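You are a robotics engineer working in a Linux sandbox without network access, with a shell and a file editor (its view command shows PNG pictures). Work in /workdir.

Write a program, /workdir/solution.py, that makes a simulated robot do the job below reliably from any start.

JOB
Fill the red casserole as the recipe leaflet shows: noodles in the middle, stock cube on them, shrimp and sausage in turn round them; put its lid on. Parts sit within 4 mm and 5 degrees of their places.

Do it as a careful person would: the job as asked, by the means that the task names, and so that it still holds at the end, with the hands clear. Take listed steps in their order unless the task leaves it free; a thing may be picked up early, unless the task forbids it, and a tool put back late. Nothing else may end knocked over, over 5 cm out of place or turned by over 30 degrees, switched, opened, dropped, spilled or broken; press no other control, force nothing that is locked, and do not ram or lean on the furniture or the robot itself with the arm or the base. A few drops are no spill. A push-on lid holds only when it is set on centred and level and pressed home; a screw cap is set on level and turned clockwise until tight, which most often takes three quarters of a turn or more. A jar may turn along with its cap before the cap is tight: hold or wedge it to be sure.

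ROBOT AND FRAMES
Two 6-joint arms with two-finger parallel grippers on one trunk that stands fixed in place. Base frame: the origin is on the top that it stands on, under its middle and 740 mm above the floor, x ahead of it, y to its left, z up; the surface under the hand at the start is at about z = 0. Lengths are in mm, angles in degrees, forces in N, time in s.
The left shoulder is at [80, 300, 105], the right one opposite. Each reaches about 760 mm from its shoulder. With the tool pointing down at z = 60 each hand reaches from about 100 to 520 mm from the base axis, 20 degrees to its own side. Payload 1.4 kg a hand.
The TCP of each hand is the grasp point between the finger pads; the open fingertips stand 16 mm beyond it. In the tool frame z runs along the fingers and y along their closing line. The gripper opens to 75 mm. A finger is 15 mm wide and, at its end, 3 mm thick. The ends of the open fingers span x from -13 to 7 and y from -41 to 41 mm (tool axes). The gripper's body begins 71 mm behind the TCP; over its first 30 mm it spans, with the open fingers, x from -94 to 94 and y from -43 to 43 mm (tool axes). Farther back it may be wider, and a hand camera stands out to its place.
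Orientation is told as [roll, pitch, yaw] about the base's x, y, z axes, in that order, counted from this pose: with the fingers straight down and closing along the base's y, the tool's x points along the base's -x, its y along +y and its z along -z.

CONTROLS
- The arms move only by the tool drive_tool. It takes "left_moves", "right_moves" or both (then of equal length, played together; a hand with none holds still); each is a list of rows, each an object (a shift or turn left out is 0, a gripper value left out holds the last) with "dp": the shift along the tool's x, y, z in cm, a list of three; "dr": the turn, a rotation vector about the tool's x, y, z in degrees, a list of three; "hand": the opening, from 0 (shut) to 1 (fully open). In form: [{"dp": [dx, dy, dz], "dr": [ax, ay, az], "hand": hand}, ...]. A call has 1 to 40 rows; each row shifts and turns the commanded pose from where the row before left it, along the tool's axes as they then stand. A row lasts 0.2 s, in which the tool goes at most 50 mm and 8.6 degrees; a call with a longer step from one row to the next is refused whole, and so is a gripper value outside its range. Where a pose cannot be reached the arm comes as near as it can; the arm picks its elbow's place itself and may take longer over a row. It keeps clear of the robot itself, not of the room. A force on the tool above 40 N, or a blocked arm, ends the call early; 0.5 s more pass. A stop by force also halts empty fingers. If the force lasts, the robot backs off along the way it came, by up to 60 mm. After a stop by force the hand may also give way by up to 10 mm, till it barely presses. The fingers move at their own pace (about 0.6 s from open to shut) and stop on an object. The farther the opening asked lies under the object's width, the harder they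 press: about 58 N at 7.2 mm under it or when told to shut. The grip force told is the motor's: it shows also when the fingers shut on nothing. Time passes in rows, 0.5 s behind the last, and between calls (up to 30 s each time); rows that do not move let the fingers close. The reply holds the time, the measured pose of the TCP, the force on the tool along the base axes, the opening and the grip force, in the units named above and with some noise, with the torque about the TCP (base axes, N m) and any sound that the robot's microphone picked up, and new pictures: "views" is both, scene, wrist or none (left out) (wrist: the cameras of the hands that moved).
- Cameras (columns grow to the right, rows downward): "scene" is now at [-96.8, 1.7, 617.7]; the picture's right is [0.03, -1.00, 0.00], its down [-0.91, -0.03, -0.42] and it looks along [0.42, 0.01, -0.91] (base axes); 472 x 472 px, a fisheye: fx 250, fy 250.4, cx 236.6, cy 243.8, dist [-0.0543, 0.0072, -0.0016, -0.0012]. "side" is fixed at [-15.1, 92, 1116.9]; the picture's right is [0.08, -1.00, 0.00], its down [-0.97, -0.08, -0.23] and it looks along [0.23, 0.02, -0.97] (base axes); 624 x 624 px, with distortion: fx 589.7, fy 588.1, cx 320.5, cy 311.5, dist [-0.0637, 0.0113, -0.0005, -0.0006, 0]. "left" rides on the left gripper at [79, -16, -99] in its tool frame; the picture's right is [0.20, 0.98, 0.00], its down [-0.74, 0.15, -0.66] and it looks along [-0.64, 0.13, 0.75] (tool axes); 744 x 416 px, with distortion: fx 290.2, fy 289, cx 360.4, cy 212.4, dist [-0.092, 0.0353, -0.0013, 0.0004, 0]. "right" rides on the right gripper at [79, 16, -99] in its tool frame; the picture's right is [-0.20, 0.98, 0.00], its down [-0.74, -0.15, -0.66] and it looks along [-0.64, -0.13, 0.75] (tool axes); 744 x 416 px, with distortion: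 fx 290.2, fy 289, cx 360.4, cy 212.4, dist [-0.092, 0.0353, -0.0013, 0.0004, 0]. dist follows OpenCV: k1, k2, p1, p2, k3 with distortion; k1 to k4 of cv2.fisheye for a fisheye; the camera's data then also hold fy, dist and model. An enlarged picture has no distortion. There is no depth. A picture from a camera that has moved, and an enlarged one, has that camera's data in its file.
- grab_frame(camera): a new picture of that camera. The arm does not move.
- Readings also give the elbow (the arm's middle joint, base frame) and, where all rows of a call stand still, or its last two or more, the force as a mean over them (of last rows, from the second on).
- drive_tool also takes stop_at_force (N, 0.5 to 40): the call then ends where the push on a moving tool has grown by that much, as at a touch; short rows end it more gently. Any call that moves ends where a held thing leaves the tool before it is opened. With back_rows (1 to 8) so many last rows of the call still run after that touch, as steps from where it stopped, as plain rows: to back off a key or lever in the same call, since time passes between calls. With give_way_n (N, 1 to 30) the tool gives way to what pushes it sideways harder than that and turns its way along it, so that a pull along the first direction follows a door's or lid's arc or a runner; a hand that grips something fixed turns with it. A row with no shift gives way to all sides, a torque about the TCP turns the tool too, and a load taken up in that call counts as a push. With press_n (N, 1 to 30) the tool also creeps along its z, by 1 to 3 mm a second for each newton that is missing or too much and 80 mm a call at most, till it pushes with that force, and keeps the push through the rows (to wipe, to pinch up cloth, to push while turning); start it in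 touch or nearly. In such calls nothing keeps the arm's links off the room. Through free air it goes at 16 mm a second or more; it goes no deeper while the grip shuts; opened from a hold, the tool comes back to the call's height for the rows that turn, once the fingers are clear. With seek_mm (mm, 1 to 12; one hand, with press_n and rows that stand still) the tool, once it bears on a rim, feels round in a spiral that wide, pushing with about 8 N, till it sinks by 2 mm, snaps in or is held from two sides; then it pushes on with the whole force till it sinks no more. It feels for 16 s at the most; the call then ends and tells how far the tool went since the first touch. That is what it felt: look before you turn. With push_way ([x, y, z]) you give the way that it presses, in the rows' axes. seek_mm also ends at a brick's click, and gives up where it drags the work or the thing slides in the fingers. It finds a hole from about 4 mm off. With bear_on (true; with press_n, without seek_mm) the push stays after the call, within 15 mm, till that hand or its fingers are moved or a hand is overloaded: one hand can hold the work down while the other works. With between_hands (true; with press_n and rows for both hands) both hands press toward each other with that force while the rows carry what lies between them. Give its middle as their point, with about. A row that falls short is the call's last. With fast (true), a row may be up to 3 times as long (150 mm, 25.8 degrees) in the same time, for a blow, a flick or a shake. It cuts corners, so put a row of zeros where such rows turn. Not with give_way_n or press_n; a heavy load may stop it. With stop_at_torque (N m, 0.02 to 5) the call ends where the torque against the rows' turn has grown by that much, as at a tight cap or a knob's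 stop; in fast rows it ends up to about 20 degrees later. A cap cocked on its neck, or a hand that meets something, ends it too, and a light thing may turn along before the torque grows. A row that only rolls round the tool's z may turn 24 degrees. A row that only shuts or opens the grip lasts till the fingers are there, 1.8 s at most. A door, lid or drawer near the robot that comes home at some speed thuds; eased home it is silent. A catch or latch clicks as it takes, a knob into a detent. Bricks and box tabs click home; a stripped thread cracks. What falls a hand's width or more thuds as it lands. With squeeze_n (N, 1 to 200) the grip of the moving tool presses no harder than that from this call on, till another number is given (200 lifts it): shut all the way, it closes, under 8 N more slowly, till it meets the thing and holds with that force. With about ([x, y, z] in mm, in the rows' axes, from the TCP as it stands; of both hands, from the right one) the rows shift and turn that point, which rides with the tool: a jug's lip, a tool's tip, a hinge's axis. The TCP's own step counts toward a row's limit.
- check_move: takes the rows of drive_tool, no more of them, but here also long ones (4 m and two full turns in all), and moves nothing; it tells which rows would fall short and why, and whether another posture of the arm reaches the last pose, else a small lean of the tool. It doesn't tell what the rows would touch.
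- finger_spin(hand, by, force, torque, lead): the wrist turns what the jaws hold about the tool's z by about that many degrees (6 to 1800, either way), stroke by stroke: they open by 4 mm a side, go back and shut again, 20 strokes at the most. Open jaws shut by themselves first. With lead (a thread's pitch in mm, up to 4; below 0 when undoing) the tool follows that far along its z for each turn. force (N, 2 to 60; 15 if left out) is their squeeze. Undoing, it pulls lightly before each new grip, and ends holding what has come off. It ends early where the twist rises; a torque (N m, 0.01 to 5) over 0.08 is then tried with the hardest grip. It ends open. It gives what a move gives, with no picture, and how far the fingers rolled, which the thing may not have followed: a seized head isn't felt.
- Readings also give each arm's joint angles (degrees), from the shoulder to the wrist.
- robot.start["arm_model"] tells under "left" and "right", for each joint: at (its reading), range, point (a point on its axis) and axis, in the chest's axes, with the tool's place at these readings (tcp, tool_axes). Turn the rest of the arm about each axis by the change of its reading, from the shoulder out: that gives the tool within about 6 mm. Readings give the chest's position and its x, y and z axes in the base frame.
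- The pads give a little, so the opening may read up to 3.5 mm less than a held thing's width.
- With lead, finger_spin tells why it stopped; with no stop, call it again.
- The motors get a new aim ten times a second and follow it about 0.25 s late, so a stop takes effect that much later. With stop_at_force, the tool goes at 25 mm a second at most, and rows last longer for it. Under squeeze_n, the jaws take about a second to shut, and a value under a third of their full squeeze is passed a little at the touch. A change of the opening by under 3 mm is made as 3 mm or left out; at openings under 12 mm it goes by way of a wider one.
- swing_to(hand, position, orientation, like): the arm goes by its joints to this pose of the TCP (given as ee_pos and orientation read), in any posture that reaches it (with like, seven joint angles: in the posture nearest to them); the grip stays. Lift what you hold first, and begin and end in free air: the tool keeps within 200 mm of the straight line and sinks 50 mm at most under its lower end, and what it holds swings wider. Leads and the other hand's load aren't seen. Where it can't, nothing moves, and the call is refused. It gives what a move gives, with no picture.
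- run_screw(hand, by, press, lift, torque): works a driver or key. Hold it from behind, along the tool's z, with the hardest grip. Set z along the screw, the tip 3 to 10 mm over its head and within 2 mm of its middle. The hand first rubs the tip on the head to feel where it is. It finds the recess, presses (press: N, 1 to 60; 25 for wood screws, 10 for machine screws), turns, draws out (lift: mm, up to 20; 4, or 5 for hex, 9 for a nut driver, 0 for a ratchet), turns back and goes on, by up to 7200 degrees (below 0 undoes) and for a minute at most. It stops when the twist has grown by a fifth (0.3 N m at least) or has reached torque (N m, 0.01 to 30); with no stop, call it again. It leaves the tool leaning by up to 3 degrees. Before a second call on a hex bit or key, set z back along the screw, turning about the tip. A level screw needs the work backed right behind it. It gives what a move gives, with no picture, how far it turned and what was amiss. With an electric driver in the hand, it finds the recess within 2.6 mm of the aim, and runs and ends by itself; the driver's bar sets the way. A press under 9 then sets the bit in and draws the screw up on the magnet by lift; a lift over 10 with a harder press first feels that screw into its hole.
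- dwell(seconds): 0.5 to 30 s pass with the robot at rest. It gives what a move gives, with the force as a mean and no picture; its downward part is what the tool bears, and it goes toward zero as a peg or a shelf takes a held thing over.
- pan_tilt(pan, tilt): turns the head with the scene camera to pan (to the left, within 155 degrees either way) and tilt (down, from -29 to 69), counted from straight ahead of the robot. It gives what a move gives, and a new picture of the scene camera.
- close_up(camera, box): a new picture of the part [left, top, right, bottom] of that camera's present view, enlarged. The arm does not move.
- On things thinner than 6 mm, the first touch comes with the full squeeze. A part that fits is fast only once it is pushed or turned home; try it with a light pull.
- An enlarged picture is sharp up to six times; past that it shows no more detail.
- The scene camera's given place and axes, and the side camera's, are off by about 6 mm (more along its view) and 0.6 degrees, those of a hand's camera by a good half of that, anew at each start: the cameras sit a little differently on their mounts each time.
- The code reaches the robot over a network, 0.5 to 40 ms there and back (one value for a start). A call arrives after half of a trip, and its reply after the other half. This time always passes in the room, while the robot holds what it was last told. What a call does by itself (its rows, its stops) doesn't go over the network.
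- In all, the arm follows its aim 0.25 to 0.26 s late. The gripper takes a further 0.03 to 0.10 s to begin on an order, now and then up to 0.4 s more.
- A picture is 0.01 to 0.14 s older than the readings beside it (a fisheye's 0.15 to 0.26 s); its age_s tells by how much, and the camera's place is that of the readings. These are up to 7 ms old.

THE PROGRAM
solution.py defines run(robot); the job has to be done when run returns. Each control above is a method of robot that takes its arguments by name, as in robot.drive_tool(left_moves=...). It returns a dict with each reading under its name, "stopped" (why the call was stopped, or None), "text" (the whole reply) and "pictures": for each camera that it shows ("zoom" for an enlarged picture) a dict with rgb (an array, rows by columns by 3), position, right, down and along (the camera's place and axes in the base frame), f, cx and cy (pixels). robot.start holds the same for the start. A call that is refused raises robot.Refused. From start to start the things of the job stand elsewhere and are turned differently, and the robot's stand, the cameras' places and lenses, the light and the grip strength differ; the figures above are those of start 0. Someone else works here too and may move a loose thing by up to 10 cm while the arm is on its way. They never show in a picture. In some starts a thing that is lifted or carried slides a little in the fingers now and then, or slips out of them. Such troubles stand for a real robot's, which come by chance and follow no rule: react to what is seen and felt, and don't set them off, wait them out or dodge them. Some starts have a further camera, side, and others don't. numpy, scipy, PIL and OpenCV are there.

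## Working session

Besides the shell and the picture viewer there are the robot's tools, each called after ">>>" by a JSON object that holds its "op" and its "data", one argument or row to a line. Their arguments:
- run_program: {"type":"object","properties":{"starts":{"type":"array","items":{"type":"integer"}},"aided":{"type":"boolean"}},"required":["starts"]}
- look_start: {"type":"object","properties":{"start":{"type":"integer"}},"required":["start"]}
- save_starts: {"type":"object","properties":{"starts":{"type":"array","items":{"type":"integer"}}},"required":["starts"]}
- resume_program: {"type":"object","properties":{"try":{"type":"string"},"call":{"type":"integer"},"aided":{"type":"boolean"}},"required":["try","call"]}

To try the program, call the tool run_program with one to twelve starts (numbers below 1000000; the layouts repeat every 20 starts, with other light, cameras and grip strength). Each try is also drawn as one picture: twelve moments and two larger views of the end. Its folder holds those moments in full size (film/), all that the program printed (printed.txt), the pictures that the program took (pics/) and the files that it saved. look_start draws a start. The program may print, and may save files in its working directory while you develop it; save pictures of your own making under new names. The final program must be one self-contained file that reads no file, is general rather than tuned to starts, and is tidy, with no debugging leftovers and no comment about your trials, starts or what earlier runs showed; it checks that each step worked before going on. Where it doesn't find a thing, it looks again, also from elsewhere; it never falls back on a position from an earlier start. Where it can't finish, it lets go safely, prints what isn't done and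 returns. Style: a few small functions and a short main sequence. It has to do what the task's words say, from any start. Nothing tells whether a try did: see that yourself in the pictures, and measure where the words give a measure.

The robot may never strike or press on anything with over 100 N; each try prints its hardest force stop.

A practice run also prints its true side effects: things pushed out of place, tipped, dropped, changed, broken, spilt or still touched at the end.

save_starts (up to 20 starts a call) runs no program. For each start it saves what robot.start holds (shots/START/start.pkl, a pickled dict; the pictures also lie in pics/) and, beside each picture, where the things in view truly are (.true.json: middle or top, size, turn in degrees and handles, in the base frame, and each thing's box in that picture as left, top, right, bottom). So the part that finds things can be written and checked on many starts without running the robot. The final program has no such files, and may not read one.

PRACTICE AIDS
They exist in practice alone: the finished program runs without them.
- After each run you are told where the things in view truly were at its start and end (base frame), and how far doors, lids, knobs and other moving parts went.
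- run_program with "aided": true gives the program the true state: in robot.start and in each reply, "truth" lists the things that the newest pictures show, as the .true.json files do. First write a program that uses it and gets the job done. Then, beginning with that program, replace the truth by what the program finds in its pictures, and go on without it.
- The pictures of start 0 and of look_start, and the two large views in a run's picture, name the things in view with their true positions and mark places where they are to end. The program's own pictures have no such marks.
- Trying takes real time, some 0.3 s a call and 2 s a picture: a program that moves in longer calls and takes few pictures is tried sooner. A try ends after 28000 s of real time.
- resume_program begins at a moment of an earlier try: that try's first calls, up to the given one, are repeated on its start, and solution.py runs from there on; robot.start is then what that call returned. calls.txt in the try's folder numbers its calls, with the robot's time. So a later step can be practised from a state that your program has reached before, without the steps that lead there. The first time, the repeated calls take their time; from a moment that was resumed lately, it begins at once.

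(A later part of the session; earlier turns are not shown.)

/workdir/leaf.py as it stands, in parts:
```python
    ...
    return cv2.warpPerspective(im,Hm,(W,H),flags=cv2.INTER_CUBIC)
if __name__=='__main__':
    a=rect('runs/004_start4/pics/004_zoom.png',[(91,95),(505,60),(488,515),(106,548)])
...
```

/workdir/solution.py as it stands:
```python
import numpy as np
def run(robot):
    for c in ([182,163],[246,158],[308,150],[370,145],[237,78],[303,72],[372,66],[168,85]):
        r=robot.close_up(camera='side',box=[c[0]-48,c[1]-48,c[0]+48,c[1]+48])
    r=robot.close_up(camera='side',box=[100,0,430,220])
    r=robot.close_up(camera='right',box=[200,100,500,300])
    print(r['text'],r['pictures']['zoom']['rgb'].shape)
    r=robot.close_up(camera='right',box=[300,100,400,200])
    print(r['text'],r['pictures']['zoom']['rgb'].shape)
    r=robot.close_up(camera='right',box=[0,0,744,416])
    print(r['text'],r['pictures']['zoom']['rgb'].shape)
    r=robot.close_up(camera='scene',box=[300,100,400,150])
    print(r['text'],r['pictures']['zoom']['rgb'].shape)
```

View /workdir/v/a.png

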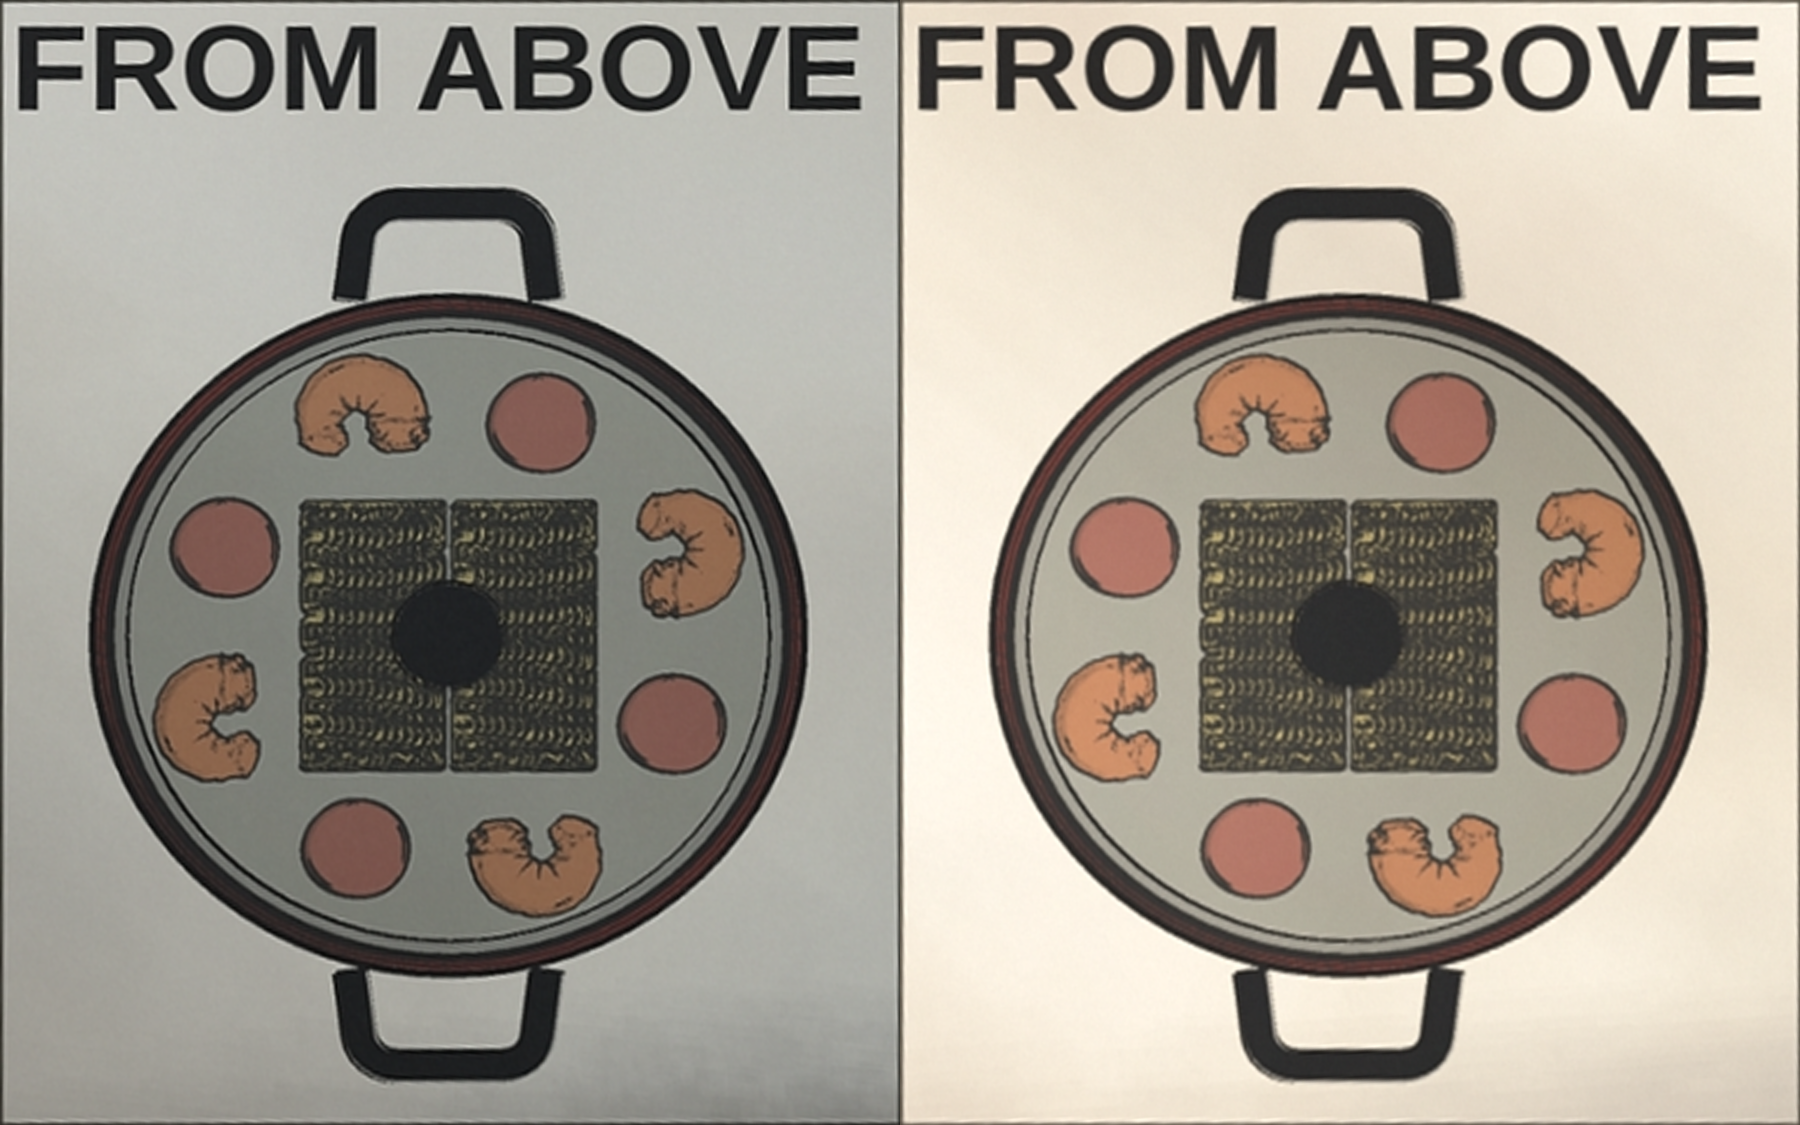

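```bash
cd /workdir; cat > lib0.py <<'E'
import numpy as np, pickle
from scipy.spatial.transform import Rotation as Rot
R0=np.diag([-1.,1,-1])
def ori(rpy): return Rot.from_euler('xyz',rpy,degrees=True).as_matrix()@R0
def rpy(R): return Rot.from_matrix(R@R0.T).as_euler('xyz',degrees=True)
def pose(r,h): return np.array(r[h+'_ee_pos']),ori(r[h+'_orientation'])
def rows(p,R,p1,R1,step=30,turn=7,n=None):
    rv=Rot.from_matrix(R.T@R1).as_rotvec()
    n=n or int(max(1,np.ceil(np.linalg.norm(p1-p)/step),np.ceil(np.degrees(np.linalg.norm(rv))/turn)))
    out=[]
    for i in range(n):
        Ri=R@Rot.from_rotvec(rv*i/n).as_matrix()
        out.append(dict(dp=(Ri.T@(p1-p)/n/10).tolist(),dr=np.degrees(rv/n).tolist()))
    return out
def show(t,r,h):
    print(t,r['clock'],r[h+'_ee_pos'],r[h+'_orientation'],'F',r[h+'_force'],'q',r[h+'_joint angles'],r['stopped'])
E
cat lib0.py > solution.py; cat >> solution.py <<'E'
def run(robot):
    h='left'; r=robot.start; show('s',r,h)
    def D(rs,**k): return robot.drive_tool(**{h+'_moves':rs},**k)
    r=D([{}]); print(r['text']); print(r.keys())
    for i in range(3):
        r=D([{}]); show('zero',r,h)
    for i in range(8):
        r=D([dict(dp=[0,0,-.2])]); show('up2',r,h)
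    for i in range(8):
        r=D([dict(dp=[0,0,.2])]); show('dn2',r,h)
    for i in range(6):
        r=D([dict(dp=[0,.1,0])]); show('y1',r,h)
    for i in range(6):
        r=D([dict(dp=[0,-.1,0])]); show('y-1',r,h)
    for i in range(6):
        r=D([dict(dp=[.1,0,0])]); show('x1',r,h)
    for i in range(4):
        r=D([dict(dr=[0,0,1])]); show('rz1',r,h)
    for i in range(4):
        r=D([dict(dr=[0,1,0])]); show('ry1',r,h)
    r=D([dict(dp=[0,0,-2.5])]*4); show('up100',r,h)
    r=robot.dwell(seconds=2); show('dwell',r,h)
    for tgt,yaw in (((271,150,200),0),((271,150,130),0),((271,150,80),0),((271,150,35),0),((271,150,130),-60),((340,180,35),-60),((271,150,130),-60),((200,120,130),40),((200,120,35),40),((200,120,200),0)):
        p,R=pose(r,h)
        r=D(rows(p,R,np.array(tgt,float),ori([0,0,yaw])),views='both'); show(('to',tgt,yaw),r,h)
E
```

```text
(no output)
```

>>> {"op": "run_program", "data": {
  "starts": [0]
}}

```text
start 0: the program ran to its end; ended at 54 s after 58 calls; force stops 1, the hardest at 44 N; side effects: none; picture: runs/005_start0/film.png
truly, at the start (base frame, mm): red casserole middle [271.0, 150.0, 34.0], turned -90.0 degrees; boiled shrimp middle [155.0, -26.0, 16.0], turned -69.0 degrees; smoked sausage chunk middle [89.0, -162.0, 17.0], turned -84.0 degrees; boiled shrimp middle [121.0, -96.0, 16.0], turned 137.0 degrees; smoked sausage chunk middle [212.0, -174.0, 23.0], turned -115.0 degrees; boiled shrimp middle [211.0, -24.0, 16.0], turned 91.0 degrees; smoked sausage chunk middle [311.0, -167.0, 23.0], turned 121.0 degrees; boiled shrimp middle [215.0, -99.0, 16.0], turned 171.0 degrees; smoked sausage chunk middle [273.0, -97.0, 23.0], turned -4.0 degrees; half noodle block middle [571.0, -150.0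, 12.0], turned 147.0 degrees; half noodle block middle [363.0, -69.0, 21.0], turned -111.0 degrees; stock cube middle [365.0, -204.0, 11.0], turned 9.0 degrees; casserole lid middle [247.0, 407.0, 29.0], turned 87.0 degrees; three-armed spreader middle [369.0, -285.0, 14.0], turned -90.0 degrees; steel skewer middle [383.0, -407.0, 70.0], turned -90.0 degrees; green pepper square middle [277.0, -316.0, 11.0], turned -81.0 degrees
truly, at the end (base frame, mm): red casserole middle [271.0, 150.0, 34.0], turned -90.0 degrees; boiled shrimp middle [155.0, -26.0, 16.0], turned -69.0 degrees; smoked sausage chunk middle [89.0, -162.0, 17.0], turned -84.0 degrees; boiled shrimp middle [121.0, -96.0, 16.0], turned 137.0 degrees; smoked sausage chunk middle [212.0, -174.0, 23.0], turned -115.0 degrees; boiled shrimp middle [211.0, -24.0, 16.0], turned 91.0 degrees; smoked sausage chunk middle [311.0, -167.0, 23.0], turned 121.0 degrees; boiled shrimp middle [215.0, -99.0, 16.0], turned 171.0 degrees; smoked sausage chunk middle [273.0, -97.0, 23.0], turned -4.0 degrees; half noodle block middle [571.0, -150.0, 12.0], turned 147.0 degrees; half noodle block middle [363.0, -69.0, 21.0], turned -111.0 degrees; stock cube middle [365.0, -204.0, 11.0], turned 9.0 degrees; casserole lid middle [247.0, 407.0, 29.0], turned 87.0 degrees; three-armed spreader middle [369.0, -285.0, 14.0], turned -90.0 degrees; steel skewer middle [383.0, -407.0, 70.0], turned -90.0 degrees; green pepper square middle [277.0, -316.0, 11.0], turned -81.0 degrees
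e
rz1 30.3 [392.2, 293.7, 112.3] [-1.4, 1.6, -1.5] F [8.1, 1.1, 1.7] q [0.5, 24.8, 0.0, 77.5, 79.3, 88.7, -0.9] None
rz1 31.1 [392.2, 293.7, 112.3] [-1.4, 1.5, -2.4] F [7.6, 0.8, 3.7] q [0.6, 24.8, 0.0, 77.5, 79.3, 88.7, -1.7] None
ry1 31.9 [391.9, 293.3, 112.4] [-1.4, 1.7, -2.7] F [-1.4, 0.9, -1.8] q [0.7, 24.9, 0.0, 77.4, 79.4, 88.7, -2.0] None
ry1 32.6 [392.0, 293.4, 112.8] [-1.4, 1.7, -2.8] F [-6.4, 1.5, -4.9] q [0.7, 24.9, 0.0, 77.2, 79.6, 88.6, -2.0] None
ry1 33.4 [393.3, 293.2, 118.2] [-1.4, 1.4, -2.8] F [-9.9, 0.6, -4.8] q [0.7, 25.0, 0.0, 75.8, 80.7, 88.6, -2.0] None
ry1 34.1 [393.2, 292.4, 117.7] [-1.4, 2.6, -2.9] F [-9.5, 0.9, -3.3] q [0.9, 26.2, 0.0, 74.4, 82.1, 88.7, -2.0] None
up100 34.8 [396.4, 292.5, 136.8] [-1.4, 2.0, -3.0] F [-10.1, 0.7, -3.6] q [0.9, 26.9, 0.0, 69.0, 86.2, 88.7, -2.0] None
dwell 37.4 [393.2, 292.3, 137.6] [-1.4, 2.8, -3.0] F [-8.5, 1.0, -3.7] q [0.9, 26.9, 0.0, 68.9, 87.0, 88.7, -2.0] None
('to', (271, 150, 200), 0) 38.7 [342.6, 223.6, 160.7] [-1.2, 1.8, -3.0] F [7.9, -0.7, 3.3] q [12.8, 16.2, 0.0, 78.3, 87.1, 88.5, 9.8] None
('to', (271, 150, 130), 0) 40.0 [261.2, 151.8, 132.8] [0.2, 2.6, -0.9] F [6.5, -2.7, 3.7] q [30.6, 5.3, 0.0, 97.8, 79.3, 88.9, 29.7] None
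('to', (271, 150, 80), 0) 41.0 [268.3, 150.4, 86.1] [0.3, -0.2, 0.8] F [3.5, -1.6, 2.9] q [30.8, 5.2, 0.0, 108.0, 66.7, 90.3, 31.6] None
('to', (271, 150, 35), 0) 41.9 [275.7, 147.4, 38.2] [-0.2, -1.1, 0.7] F [-0.2, -1.8, 1.6] q [30.6, 8.7, 0.0, 115.2, 55.1, 90.4, 31.3] None
('to', (271, 150, 130), -60) 44.3 [274.3, 149.2, 110.9] [0.1, 0.6, -57.8] F [1.2, 1.3, -4.7] q [38.5, 7.4, 0.0, 100.1, 73.1, 90.3, -19.3] None
('to', (340, 180, 35), -60) 45.6 [331.1, 175.5, 61.2] [0.5, -0.2, -61.2] F [-4.5, -2.1, 8.5] q [29.3, 14.8, 0.0, 102.4, 62.3, 90.3, -31.9] None
('to', (271, 150, 130), -60) 47.0 [284.8, 155.0, 104.7] [0.3, -0.1, -61.8] F [0.5, 1.0, -4.5] q [36.9, 7.5, 0.0, 101.2, 71.1, 90.2, -25.0] None
('to', (200, 120, 130), 40) 50.5 [202.0, 116.1, 140.0] [-1.5, -0.3, 38.9] F [4.8, -2.3, 2.8] q [41.6, -9.3, 0.0, 109.7, 78.0, 90.0, 80.6] None
('to', (200, 120, 35), 40) 52.1 [186.5, 129.2, 85.6] [0.7, 1.2, 41.1] F [0.4, 2.9, 3.2] q [40.8, -11.4, 0.0, 124.1, 68.2, 88.9, 81.8] stopped in row 4 (left hand): the force on the tool passed its limit at 44 N (the readings are from after the stop); the commanded pose is now the measured one
('to', (200, 120, 200), 0) 53.9 [196.8, 119.2, 173.8] [-0.6, 0.8, 8.3] F [-2.3, 4.8, -3.4] q [43.4, -3.8, 0.0, 97.2, 86.5, 89.0, 51.7] None
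```

```bash
cd /workdir; cat runs/005_start0/printed.txt; ls runs/005_start0/pics | grep png
```

```text
s 0.0 [399.0, 291.6, 116.4] [-1.3, 0.1, 0.2] F [-0.2, 0.0, 0.1] q [0.7, 24.9, 0.0, 76.1, 79.0, 88.7, 0.9] None
clock: 0.8
left_ee_pos: [399.1, 291.3, 116.4]
left_orientation: [-1.3, 0.0, 0.2]
left_force: [0.5, 0.5, -1.2]
left_mean force: [0.39, -0.22, 0.12]
left_torque: [-0.03, 0.0, 0.03]
left_opening: 75.0
left_finger_force: 0.1
left_joint angles: [0.7, 24.9, 0.0, 76.1, 79.0, 88.7, 0.9]
left_elbow: [190.9, 298.0, 343.9]
right_ee_pos: [399.8, -291.8, 123.0]
right_orientation: [1.3, 0.3, -0.4]
right_force: [-0.8, -0.1, 0.2]
right_mean force: [-0.33, 0.09, -0.09]
right_torque: [0.0, -0.01, 0.0]
right_opening: 75.0
right_finger_force: 0.2
right_joint angles: [0.6, 25.4, 0.0, 73.9, 80.9, 88.7, 1.1]
right_elbow: [193.1, -299.2, 344.0]
left joints allow a turn about the tool's z of: [120.0, -120.0]
chest position: [0.1, -0.1, 105.0]
chest axes: [[1.0, 0.0, 0.0], [0.0, 1.0, 0.0], [0.0, 0.0, 1.0]]
head pan, tilt: [1.6, 65.0]
dict_keys(['stopped', 'text', 'clock', 'left_ee_pos', 'left_orientation', 'left_force', 'left_mean force', 'left_torque', 'left_opening', 'left_finger_force', 'left_joint angles', 'left_elbow', 'right_ee_pos', 'right_orientation', 'right_force', 'right_mean force', 'right_torque', 'right_opening', 'right_finger_force', 'right_joint angles', 'right_elbow', "left joints allow a turn about the tool's z of", 'chest position', 'chest axes', 'head pan, tilt', 'pictures'])
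zero 1.5 [399.1, 291.3, 116.4] [-1.3, 0.0, 0.2] F [-0.5, -0.3, 0.4] q [0.7, 24.9, 0.0, 76.1, 79.0, 88.7, 0.9] None
zero 2.2 [399.1, 291.3, 116.4] [-1.3, 0.0, 0.2] F [0.1, 1.1, 0.1] q [0.7, 24.9, 0.0, 76.1, 79.0, 88.7, 0.9] None
zero 3.0 [399.1, 291.3, 116.4] [-1.3, 0.0, 0.2] F [-0.3, -0.5, -0.7] q [0.7, 24.9, 0.0, 76.1, 79.0, 88.7, 0.9] None
up2 3.7 [399.0, 291.1, 116.5] [-1.3, 0.1, 0.1] F [-2.0, 0.6, -2.3] q [0.7, 24.9, 0.0, 76.0, 79.1, 88.7, 0.9] None
up2 4.4 [398.8, 291.6, 116.6] [-1.3, 0.1, 0.2] F [-4.7, 0.5, -3.7] q [0.7, 24.9, 0.0, 76.0, 79.2, 88.7, 0.9] None
up2 5.2 [398.3, 291.3, 117.6] [-1.3, 0.2, 0.2] F [-5.9, -1.0, -3.9] q [0.7, 25.0, 0.0, 75.8, 79.5, 88.7, 0.9] None
up2 5.9 [398.7, 291.1, 120.5] [-1.3, 0.1, 0.1] F [-6.2, 0.6, -3.4] q [0.7, 25.0, 0.0, 75.1, 80.0, 88.7, 0.9] None
up2 6.6 [399.2, 291.6, 123.2] [-1.3, 0.0, 0.2] F [-4.8, 0.8, -4.1] q [0.7, 25.0, 0.0, 74.5, 80.5, 88.7, 0.9] None
up2 7.3 [398.7, 291.2, 124.2] [-1.3, 0.1, 0.2] F [-6.7, 0.4, -4.7] q [0.7, 25.0, 0.0, 74.2, 80.9, 88.7, 0.9] None
up2 8.1 [398.6, 291.2, 126.5] [-1.3, 0.0, 0.1] F [-6.6, 0.7, -3.9] q [0.7, 25.0, 0.0, 73.7, 81.3, 88.7, 0.9] None
up2 9.0 [397.9, 291.5, 128.5] [-1.3, 0.2, 0.2] F [-6.5, 0.0, -4.7] q [0.7, 25.0, 0.0, 73.2, 81.9, 88.7, 0.9] None
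dn2 9.7 [398.6, 291.7, 128.9] [-1.3, 0.0, 0.2] F [-5.4, 0.0, -2.8] q [0.6, 25.0, 0.0, 73.0, 81.9, 88.7, 0.9] None
dn2 10.5 [398.8, 291.4, 128.9] [-1.3, -0.1, 0.2] F [-4.6, 0.3, -2.2] q [0.7, 25.0, 0.0, 73.0, 81.9, 88.7, 0.9] None
dn2 11.2 [398.9, 291.2, 128.8] [-1.3, -0.1, 0.1] F [1.2, 0.1, 0.6] q [0.7, 25.0, 0.0, 73.1, 81.8, 88.7, 0.9] None
dn2 11.9 [398.9, 291.5, 128.6] [-1.3, -0.1, 0.2] F [4.2, 0.7, 3.8] q [0.7, 25.0, 0.0, 73.1, 81.7, 88.7, 0.9] None
dn2 12.7 [398.1, 291.6, 126.9] [-1.3, 0.1, 0.2] F [3.8, -0.1, 2.5] q [0.6, 25.0, 0.0, 73.6, 81.5, 88.7, 0.9] None
dn2 13.5 [398.3, 291.5, 125.0] [-1.3, 0.1, 0.2] F [5.3, -0.4, 3.7] q [0.7, 25.0, 0.0, 74.0, 81.1, 88.7, 0.9] None
dn2 14.2 [398.2, 291.4, 123.2] [-1.3, 0.2, 0.2] F [4.6, 0.0, 2.4] q [0.7, 25.0, 0.0, 74.6, 80.6, 88.7, 0.9] None
dn2 15.0 [398.5, 291.1, 121.0] [-1.3, 0.1, 0.1] F [4.6, 1.2, 3.2] q [0.7, 25.0, 0.0, 75.0, 80.1, 88.7, 0.9] None
y1 15.7 [397.9, 291.7, 120.1] [-1.3, 0.3, 0.2] F [4.1, 0.8, 2.1] q [0.7, 24.9, 0.0, 75.2, 80.1, 88.7, 0.9] None
y1 16.4 [398.0, 292.2, 119.8] [-1.3, 0.3, 0.3] F [5.3, -0.6, 3.5] q [0.6, 24.9, 0.0, 75.3, 80.0, 88.7, 0.8] None
y1 17.2 [398.1, 292.1, 119.5] [-1.3, 0.2, 0.3] F [4.4, -1.3, 3.3] q [0.6, 24.9, 0.0, 75.4, 79.9, 88.7, 0.8] None
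y1 17.9 [398.1, 292.3, 119.5] [-1.3, 0.2, 0.3] F [2.9, -0.1, 1.7] q [0.5, 24.9, 0.0, 75.4, 79.9, 88.7, 0.8] None
y1 18.6 [398.2, 293.1, 119.3] [-1.3, 0.2, 0.4] F [4.4, -0.5, 3.8] q [0.4, 24.9, 0.0, 75.4, 79.9, 88.7, 0.8] None
y1 19.4 [398.3, 294.6, 119.3] [-1.3, 0.2, 0.4] F [4.8, -0.5, 1.8] q [0.2, 24.9, 0.0, 75.4, 79.8, 88.7, 0.6] None
y-1 20.1 [398.2, 294.6, 119.3] [-1.3, 0.2, 0.4] F [3.5, -0.3, 2.8] q [0.2, 24.9, 0.0, 75.5, 79.8, 88.7, 0.6] None
y-1 20.8 [398.2, 294.5, 119.2] [-1.3, 0.3, 0.4] F [3.2, -0.1, 2.2] q [0.2, 24.9, 0.0, 75.5, 79.8, 88.7, 0.6] None
y-1 21.6 [398.2, 294.1, 119.2] [-1.3, 0.3, 0.4] F [4.7, -0.6, 2.3] q [0.3, 24.9, 0.0, 75.5, 79.8, 88.7, 0.6] None
y-1 22.3 [398.0, 294.0, 119.0] [-1.3, 0.3, 0.3] F [3.3, -0.4, 3.2] q [0.3, 24.9, 0.0, 75.5, 79.8, 88.7, 0.6] None
y-1 23.0 [398.0, 293.3, 119.0] [-1.3, 0.3, 0.2] F [3.3, 1.0, 2.2] q [0.4, 24.9, 0.0, 75.5, 79.8, 88.7, 0.6] None
y-1 23.8 [397.5, 292.9, 118.4] [-1.3, 0.4, 0.2] F [4.7, 0.6, 3.1] q [0.5, 24.9, 0.0, 75.7, 79.8, 88.7, 0.6] None
x1 24.5 [397.4, 292.8, 118.3] [-1.3, 0.4, 0.2] F [5.4, 1.0, 2.7] q [0.5, 24.9, 0.0, 75.7, 79.8, 88.7, 0.6] None
x1 25.2 [396.9, 293.1, 117.8] [-1.3, 0.6, 0.2] F [5.7, 0.0, 2.5] q [0.5, 24.9, 0.0, 75.8, 79.8, 88.7, 0.6] None
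x1 25.9 [395.5, 292.9, 116.8] [-1.3, 0.8, 0.2] F [7.0, 0.1, 2.6] q [0.5, 24.9, 0.0, 76.2, 79.7, 88.7, 0.6] None
x1 26.7 [393.9, 292.8, 114.5] [-1.3, 1.3, 0.2] F [7.1, 0.5, 2.0] q [0.5, 24.9, 0.0, 76.8, 79.6, 88.7, 0.6] None
x1 27.4 [393.2, 293.1, 113.9] [-1.3, 1.4, 0.2] F [8.3, 1.5, 3.2] q [0.5, 24.8, 0.0, 77.0, 79.5, 88.7, 0.6] None
x1 28.1 [393.2, 293.1, 113.9] [-1.3, 1.4, 0.2] F [8.2, -0.1, 3.2] q [0.5, 24.8, 0.0, 77.1, 79.5, 88.7, 0.6] None
rz1 28.9 [392.3, 292.8, 112.3] [-1.3, 1.6, 0.1] F [9.7, 1.0, 2.9] q [0.5, 24.8, 0.0, 77.5, 79.3, 88.7, 0.6] None
rz1 29.6 [392.3, 293.1, 112.2] [-1.3, 1.6, -0.4] F [7.3, 1.2, 2.9] q [0.5, 24.8, 0.0, 77.5, 79.3, 88.7, 0.1] None
rz1 30.3 [392.2, 293.7, 112.3] [-1.4, 1.6, -1.5] F [8.1, 1.1, 1.7] q [0.5, 24.8, 0.0, 77.5, 79.3, 88.7, -0.9] None
rz1 31.1 [392.2, 293.7, 112.3] [-1.4, 1.5, -2.4] F [7.6, 0.8, 3.7] q [0.6, 24.8, 0.0, 77.5, 79.3, 88.7, -1.7] None
ry1 31.9 [391.9, 293.3, 112.4] [-1.4, 1.7, -2.7] F [-1.4, 0.9, -1.8] q [0.7, 24.9, 0.0, 77.4, 79.4, 88.7, -2.0] None
ry1 32.6 [392.0, 293.4, 112.8] [-1.4, 1.7, -2.8] F [-6.4, 1.5, -4.9] q [0.7, 24.9, 0.0, 77.2, 79.6, 88.6, -2.0] None
ry1 33.4 [393.3, 293.2, 118.2] [-1.4, 1.4, -2.8] F [-9.9, 0.6, -4.8] q [0.7, 25.0, 0.0, 75.8, 80.7, 88.6, -2.0] None
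ry1 34.1 [393.2, 292.4, 117.7] [-1.4, 2.6, -2.9] F [-9.5, 0.9, -3.3] q [0.9, 26.2, 0.0, 74.4, 82.1, 88.7, -2.0] None
up100 34.8 [396.4, 292.5, 136.8] [-1.4, 2.0, -3.0] F [-10.1, 0.7, -3.6] q [0.9, 26.9, 0.0, 69.0, 86.2, 88.7, -2.0] None
dwell 37.4 [393.2, 292.3, 137.6] [-1.4, 2.8, -3.0] F [-8.5, 1.0, -3.7] q [0.9, 26.9, 0.0, 68.9, 87.0, 88.7, -2.0] None
('to', (271, 150, 200), 0) 38.7 [342.6, 223.6, 160.7] [-1.2, 1.8, -3.0] F [7.9, -0.7, 3.3] q [12.8, 16.2, 0.0, 78.3, 87.1, 88.5, 9.8] None
('to', (271, 150, 130), 0) 40.0 [261.2, 151.8, 132.8] [0.2, 2.6, -0.9] F [6.5, -2.7, 3.7] q [30.6, 5.3, 0.0, 97.8, 79.3, 88.9, 29.7] None
('to', (271, 150, 80), 0) 41.0 [268.3, 150.4, 86.1] [0.3, -0.2, 0.8] F [3.5, -1.6, 2.9] q [30.8, 5.2, 0.0, 108.0, 66.7, 90.3, 31.6] None
('to', (271, 150, 35), 0) 41.9 [275.7, 147.4, 38.2] [-0.2, -1.1, 0.7] F [-0.2, -1.8, 1.6] q [30.6, 8.7, 0.0, 115.2, 55.1, 90.4, 31.3] None
('to', (271, 150, 130), -60) 44.3 [274.3, 149.2, 110.9] [0.1, 0.6, -57.8] F [1.2, 1.3, -4.7] q [38.5, 7.4, 0.0, 100.1, 73.1, 90.3, -19.3] None
('to', (340, 180, 35), -60) 45.6 [331.1, 175.5, 61.2] [0.5, -0.2, -61.2] F [-4.5, -2.1, 8.5] q [29.3, 14.8, 0.0, 102.4, 62.3, 90.3, -31.9] None
('to', (271, 150, 130), -60) 47.0 [284.8, 155.0, 104.7] [0.3, -0.1, -61.8] F [0.5, 1.0, -4.5] q [36.9, 7.5, 0.0, 101.2, 71.1, 90.2, -25.0] None
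('to', (200, 120, 130), 40) 50.5 [202.0, 116.1, 140.0] [-1.5, -0.3, 38.9] F [4.8, -2.3, 2.8] q [41.6, -9.3, 0.0, 109.7, 78.0, 90.0, 80.6] None
('to', (200, 120, 35), 40) 52.1 [186.5, 129.2, 85.6] [0.7, 1.2, 41.1] F [0.4, 2.9, 3.2] q [40.8, -11.4, 0.0, 124.1, 68.2, 88.9, 81.8] stopped in row 4 (left hand): the force on the tool passed its limit at 44 N (the readings are from after the stop); the commanded pose is now the measured one
('to', (200, 120, 200), 0) 53.9 [196.8, 119.2, 173.8] [-0.6, 0.8, 8.3] F [-2.3, 4.8, -3.4] q [43.4, -3.8, 0.0, 97.2, 86.5, 89.0, 51.7] None
000_left.png
000_right.png
000_scene.png
000_side.png
056_left.png
056_scene.png
057_left.png
057_scene.png
058_left.png
058_scene.png
059_left.png
059_scene.png
060_left.png
060_scene.png
061_left.png
061_scene.png
062_left.png
062_scene.png
063_left.png
063_scene.png
064_left.png
064_scene.png
065_left.png
065_scene.png
```

```bash
cd /workdir; cat > mont.py <<'E'
import cv2, numpy as np, sys, glob
def mont(files,cols,out='v/a.png',w=None,label=True):
    ims=[]
    for f in files:
        im=cv2.imread(f) if isinstance(f,str) else f
        if w: im=cv2.resize(im,(w,int(im.shape[0]*w/im.shape[1])),interpolation=cv2.INTER_AREA if w<im.shape[1] else cv2.INTER_CUBIC)
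        if label and isinstance(f,str): cv2.putText(im,f.split('/')[-1][:-4],(5,16),0,.55,(255,0,255),2)
        ims.append(im)
    H=max(i.shape[0] for i in ims);W=max(i.shape[1] for i in ims)
    rows=(len(ims)+cols-1)//cols
    M=np.zeros((H*rows,W*cols,3),np.uint8)
    for k,i in enumerate(ims): M[k//cols*H:k//cols*H+i.shape[0],k%cols*W:k%cols*W+i.shape[1]]=i
    cv2.imwrite(out,M)
if __name__=='__main__':
    mont(sys.argv[3:],int(sys.argv[1]),w=int(sys.argv[2]) or None)
E
p=runs/005_start0/pics; python3 mont.py 2 0 $p/057_left.png $p/059_left.png $p/060_left.png $p/061_left.png $p/063_left.png $p/064_left.png
```

```text
(no output)
```

View /workdir/v/a.png

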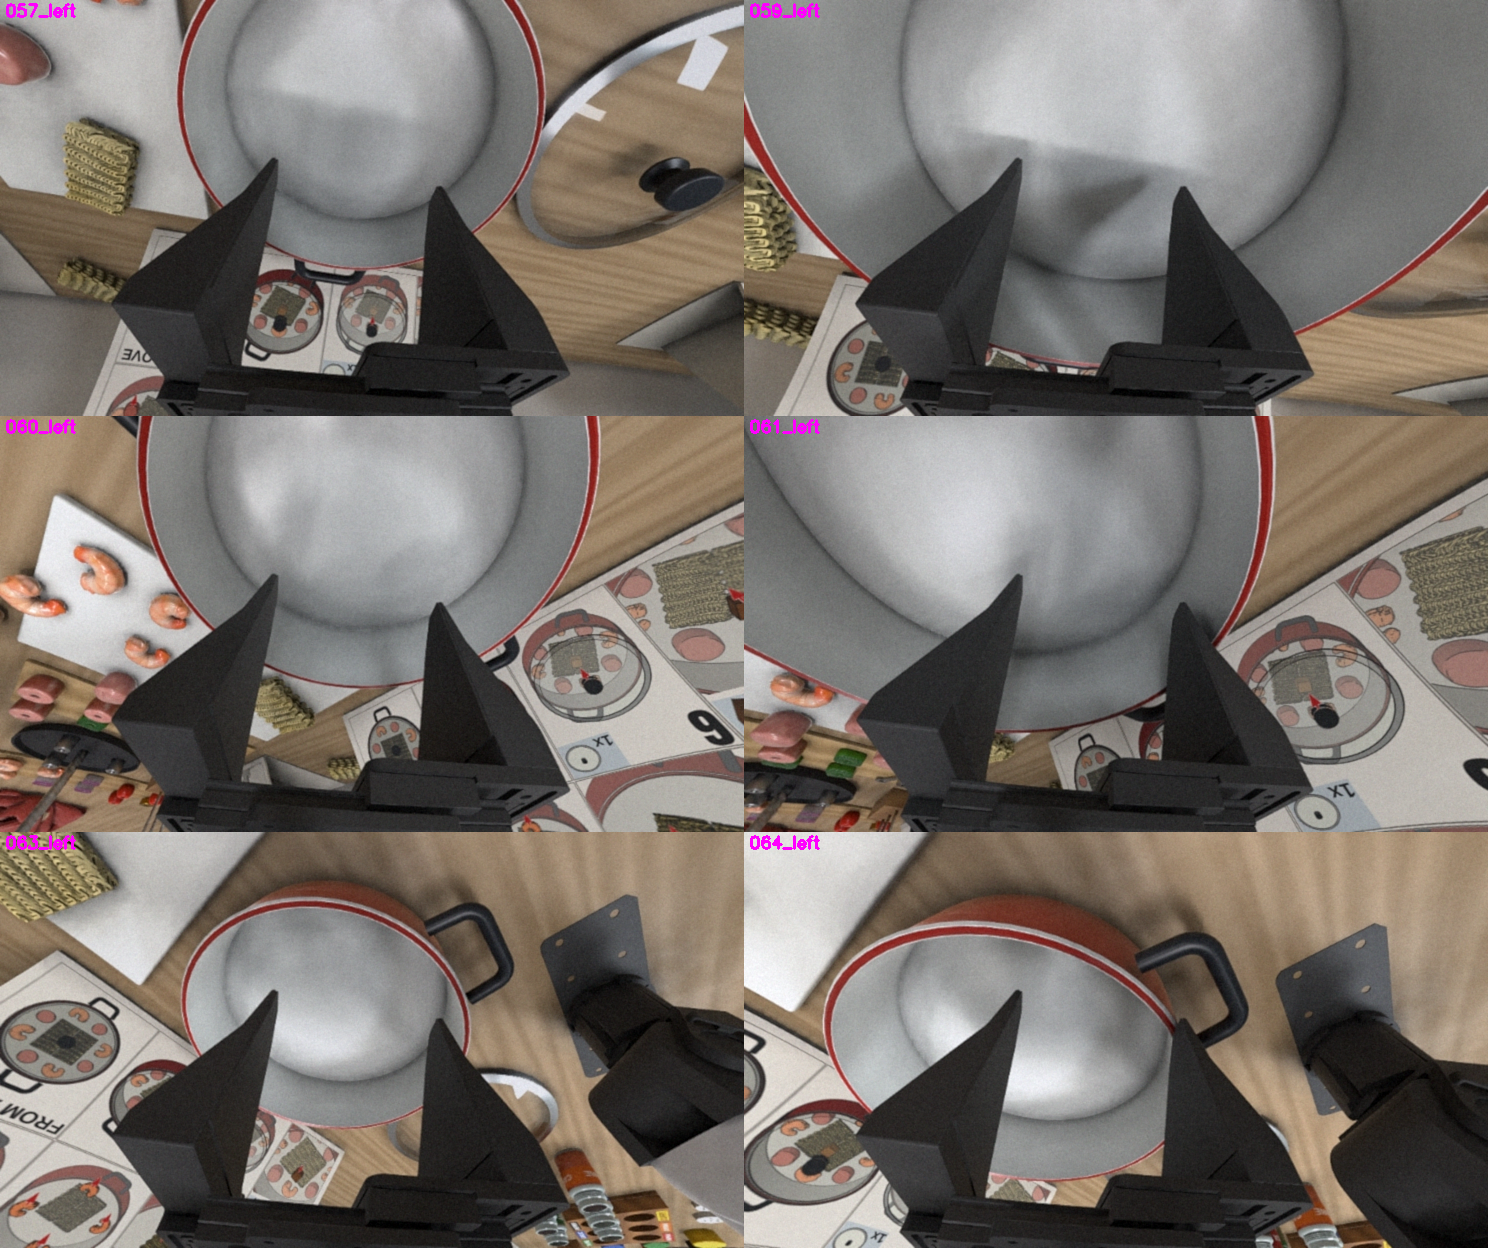

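```bash
cd /workdir; cat > kin.py <<'E'
import numpy as np, pickle, re, json, cv2
from lib0 import *
d=pickle.load(open('shots/0/start.pkl','rb'))
for h in ('left','right'):
    m=d['arm_model'][h]
    P=np.array(m['point'])+[0,0,105];A=np.array(m['axis']);at=np.array(m['at'])
    print(h,'upper',np.linalg.norm(P[3]-P[1]),'fore',np.linalg.norm(P[4]-P[3]))
    u=P[3]-P[1];f=P[4]-P[3]
    print('upper from vertical',np.degrees(np.arctan2(np.hypot(*u[:2]),u[2])),at[1],'fore from vertical',np.degrees(np.arctan2(np.hypot(*f[:2]),f[2])),at[1]+at[3])
    M=np.array([A[5],-A[6]]).T; t=np.linalg.lstsq(M,P[6]-P[5],rcond=None)[0]; W=P[5]+t[0]*A[5]
    R=np.array(m['tool_axes']).T
    print('W',W,np.linalg.norm(W-P[4]),'tcp rel',R.T@(np.array(m['tcp'])+[0,0,105]-W), at[1]+at[3]+at[4])
def ray(c,uv):
    uv=np.array(uv,float).reshape(-1,1,2)
    K=np.array([[c['f'],0,c['cx']],[0,c.get('fy',c['f']),c['cy']],[0,0,1]])
    if c.get('model')=='fisheye': n=cv2.fisheye.undistortPoints(uv,K,np.array(c['dist']))
    else: n=cv2.undistortPoints(uv,K,np.array(c.get('dist',[0]*5),float))
    n=n.reshape(-1,2);v=np.c_[n,np.ones(len(n))]@np.array([c['right'],c['down'],c['along']])
    return v/np.linalg.norm(v,axis=1)[:,None]
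def onz(c,uv,z):
    v=ray(c,uv);p=np.array(c['position']);return p+v*((z-p[2])/v[:,2:])
def tri(*obs):
    A=0;b=0
    for c,uv in obs:
        v=ray(c,uv)[0];M=np.eye(3)-np.outer(v,v);A=A+M;b=b+M@c['position']
    return np.linalg.solve(A,b)
J=lambda f:json.load(open(f))
side=J('runs/003_start0/pics/000_side.json');z7=J('runs/003_start0/pics/007_zoom.json');sc=J('runs/003_start0/pics/000_scene.json')
k=472/700
print('leaflet top right',tri((side,(431,82)),(z7,(431*k,143*k))))
print('bottom right',onz(side,(408,224),0),'wall',onz(side,[(470,143),(100,121)],0))
print('2nd leaflet foot',onz(side,[(500,148),(500,231)],0),'top left',tri((side,(544,92)),(sc,(322,89))))
print('board',onz(side,[(372,238),(471,243),(470,391),(367,386)],9))
print('small board',onz(side,[(494,242),(550,245),(493,388)],6))
print('3rd leaflet foot',onz(side,[(62,150),(46,235)],0))
E
python3 kin.py
```

```text
left upper 264.0103975225218 fore 252.2119346898556
upper from vertical 24.935568118729247 24.94 fore from vertical 87.22740561652715 101.0
W [443.23235883 295.65392327 282.62763011] 73.97239661985063 tcp rel [ 4.40811307e+01 -9.90573946e-02  1.66310000e+02] 180.04000000000002
right upper 264.0036552777253 fore 252.26052009777513
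upper from vertical 25.391811867055296 25.4 fore from vertical 85.58933473216034 99.34
W [ 444.36575806 -296.00724342  288.97792188] 73.92283411494155 tcp rel [ 4.39847971e+01 -4.51130207e-02  1.66339111e+02] 180.25
leaflet top right [582.14366987 -43.56354569 272.48922805]
bottom right [[440.64555647 -49.69071146   0.        ]] wall [[ 634.06370583 -172.97576686    0.        ]
 [ 626.4987358   615.00041149    0.        ]]
2nd leaflet foot [[ 627.98960457 -236.65080161    0.        ]
 [ 440.94204635 -236.8598041     0.        ]] top left [ 578.58379814 -231.53642779  275.03563821]
board [[ 401.38896976   21.81401769    9.        ]
 [ 406.82335426 -176.00016526    9.        ]
 [ 111.59781849 -180.13450553    9.        ]
 [ 106.4278791    13.97514593    9.        ]]
small board [[ 413.91787745 -223.05903315    6.        ]
 [ 416.99711298 -336.78918937    6.        ]
 [ 120.82707259 -224.48813778    6.        ]]
3rd leaflet foot [[553.04003848 684.59631927   0.        ]
 [361.37604283 681.75412205   0.        ]]
```

```bash
cd /workdir; p=runs/005_start0; ls $p/film; python3 mont.py 2 800 $p/pics/059_scene.png $p/pics/064_scene.png $(ls $p/film/* | tail -2)
```

```text
00_0s.png
01_10s.png
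02_16s.png
03_26s.png
04_37s.png
05_39s.png
06_41s.png
07_42s.png
08_46s.png
09_51s.png
10_52s.png
11_54s.png
```

View /workdir/runs/005_start0/film.png

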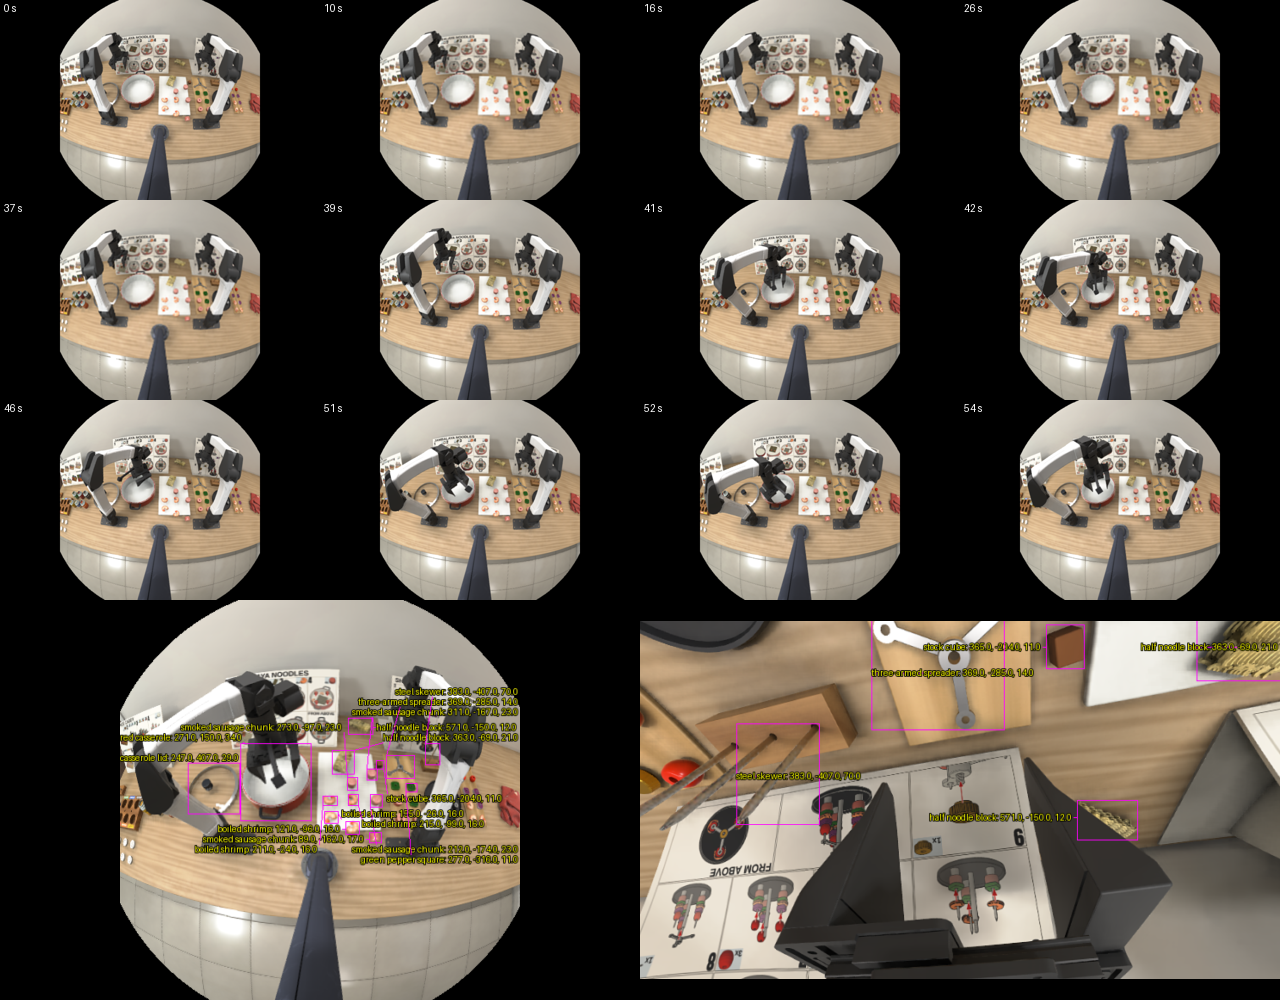

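```bash
cd /workdir; cat > lib1.py <<'E'
import numpy as np, pickle, cv2
from scipy.spatial.transform import Rotation as Rot
R0=np.diag([-1.,1,-1])
SIDE={'left':1,'right':-1}
def rot(ax,deg):
    T=np.eye(4);c,s=np.cos(np.radians(deg)),np.sin(np.radians(deg));i,j=('xyz'.index(ax)+1)%3,('xyz'.index(ax)+2)%3
    T[i,i]=T[j,j]=c;T[j,i]=s;T[i,j]=-s;return T
def sh(x=0,y=0,z=0):
    T=np.eye(4);T[:3,3]=x,y,z;return T
inv=np.linalg.inv
def frames(h,q):
    T=sh(60,300*SIDE[h],105);out=[]
    for ax,a,L in zip('zyyyxz',q+np.array([0,0,-13.76,13.76,0,0]),([20,0,0],[0,0,264],[0,0,252.2],[0,0,74],[0,0,0],[44,0,166.3])):
        T=T@rot(ax,a);out.append(T);T=T@sh(*L)
    return out+[T]
def fk(h,q): return frames(h,q)[-1]
LO=np.array([-140,-85,5,-86,-85,-115]);HI=np.array([140,115,172,87,85,115])
def ik(h,T):
    W=(T@sh(-44,0,-166.3))[:3,3]-[60,300*SIDE[h],105]
    az=np.degrees(np.arctan2(W[1],W[0]))
    pitch,lean,roll=Rot.from_matrix(R0@(rot('z',-az)@T)[:3,:3]).as_euler('YXZ',degrees=True)
    pitch+=180
    r=np.hypot(W[0],W[1])-20-74*np.sin(np.radians(pitch));z=W[2]-74*np.cos(np.radians(pitch))
    c=(r*r+z*z-264**2-252.2**2)/(2*264*252.2)
    if abs(c)>1: return None
    e=np.arccos(c);a2=np.degrees(np.arctan2(r,z)-np.arctan2(252.2*np.sin(e),264+252.2*np.cos(e)))
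    a3=np.degrees(e)+13.76
    return np.array([az,a2,a3,pitch-a2-a3,lean,roll])
def ok(q): return q is not None and np.all(q>LO) and np.all(q<HI)
def readT(r,h):
    T=sh(*r[h+'_ee_pos']);T[:3,:3]=Rot.from_euler('xyz',r[h+'_orientation'],degrees=True).as_matrix()@R0;return T
def readq(r,h):
    a=r[h+'_joint angles'];s=SIDE[h]
    return np.array([-s*a[0],a[1],a[3],a[4],s*(90-a[5]),-s*a[6]])
def down(x,y,z,yaw=0,tilt=0,lean=0): return sh(x,y,z)@rot('z',yaw)@rot('y',180-tilt)@rot('x',lean)
def row(A,B):
    D=inv(A)@B
    return dict(dp=(D[:3,3]/10).tolist(),dr=Rot.from_matrix(D[:3,:3]).as_rotvec(degrees=True).tolist())
def jpath(h,q0,q1,step=30,turn=7):
    for n in range(1,200):
        Ts=[fk(h,q0+(q1-q0)*i/n) for i in range(n+1)]
        rs=[row(a,b) for a,b in zip(Ts,Ts[1:])]
        if all(np.linalg.norm(r['dp'])*10<step and np.linalg.norm(r['dr'])<turn for r in rs): return rs
E
python3 - <<'E'
from lib1 import *
d=pickle.load(open('shots/0/start.pkl','rb'))
np.set_printoptions(precision=2,suppress=True)
for h in SIDE:
    T=readT(d,h);print(ik(h,T),readq(d,h),fk(h,ik(h,T))-T)
r={'left_ee_pos':[202.0, 116.1, 140.0],'left_orientation':[-1.5, -0.3, 38.9],'left_joint angles':[41.6, -9.3, 0.0, 109.7, 78.0, 90.0, 80.6]}
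print(ik('left',readT(r,'left')),readq(r,'left'))
E
```

```text
[-0.67 24.98 75.98 79.11  1.3  -0.87] [-0.7 24.9 76.1 79.   1.3 -0.9] [[ 0.  0. -0.  0.]
 [-0.  0.  0.  0.]
 [ 0.  0.  0. -0.]
 [ 0.  0.  0.  0.]]
[ 0.6  25.46 73.83 80.99 -1.21  1.1 ] [ 0.6 25.4 73.9 80.9 -1.2  1.1] [[ 0. -0.  0.  0.]
 [-0. -0. -0.  0.]
 [-0. -0.  0.  0.]
 [ 0.  0.  0.  0.]]
[-41.6   -9.29 109.66  78.1   -0.05 -80.49] [-41.6  -9.3 109.7  78.    0.  -80.6]
```

```bash
cd /workdir; cat lib1.py > solution.py; cat >> solution.py <<'E'
def run(robot):
    rng=np.random.default_rng(1)
    log=[]
    C=[np.array(t['centre']) for t in robot.start['truth'] if t['name']=='red casserole'][0]
    cmd={h:ik(h,readT(robot.start,h)) for h in SIDE}
    def go(h,q,**k):
        rs=jpath(h,cmd[h],q)
        while len(rs)>40:
            robot.drive_tool(**{h+'_moves':rs[:40]});rs=rs[40:]
        r=robot.drive_tool(**{h+'_moves':rs})
        if r['stopped'] or 'short' in r['text']: print(r['text'])
        cmd[h]=q
        if k:
            r=robot.drive_tool(**{h+'_moves':[{}]*2},**k)
        log.append(dict(h=h,cmd=q,r=r))
        return r
    park=lambda h:np.array([SIDE[h]*30,-25,80,80,0,0.])
    for h in SIDE: go(h,park(h))
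    r=robot.grab_frame(camera='scene');log.append(dict(h='scene',r=r))
    r=robot.close_up(camera='scene',box=[140,120,380,300]);log.append(dict(h='zoom',r=r))
    for h in SIDE:
        n=0
        while n<40:
            az=np.degrees(np.arctan2(C[1]-300*SIDE[h],C[0]-60))
            T=down(C[0]+rng.uniform(-130,90),C[1]+rng.uniform(-140,140),rng.uniform(125,180),az+rng.uniform(-105,105),rng.uniform(-15,15),rng.uniform(-12,12))
            q=ik(h,T)
            if not ok(q): continue
            cam=(T@[79,0,-99,1])[:3];al=T[:3,:3]@[-.64,0,.75];v=C+[0,0,34]-cam;v/=np.linalg.norm(v)
            if v@al<np.cos(np.radians(35)) or np.linalg.norm(T[:2,3]-[0,0])<170: continue
            if min(fk(h,cmd[h]+(q-cmd[h])*t)[2,3] for t in np.linspace(0,1,12))<118: continue
            go(h,q,views='wrist');n+=1
        go(h,park(h))
    pickle.dump(dict(log=log,start=robot.start),open('log.pkl','wb'))
E
```

```text
(no output)
```

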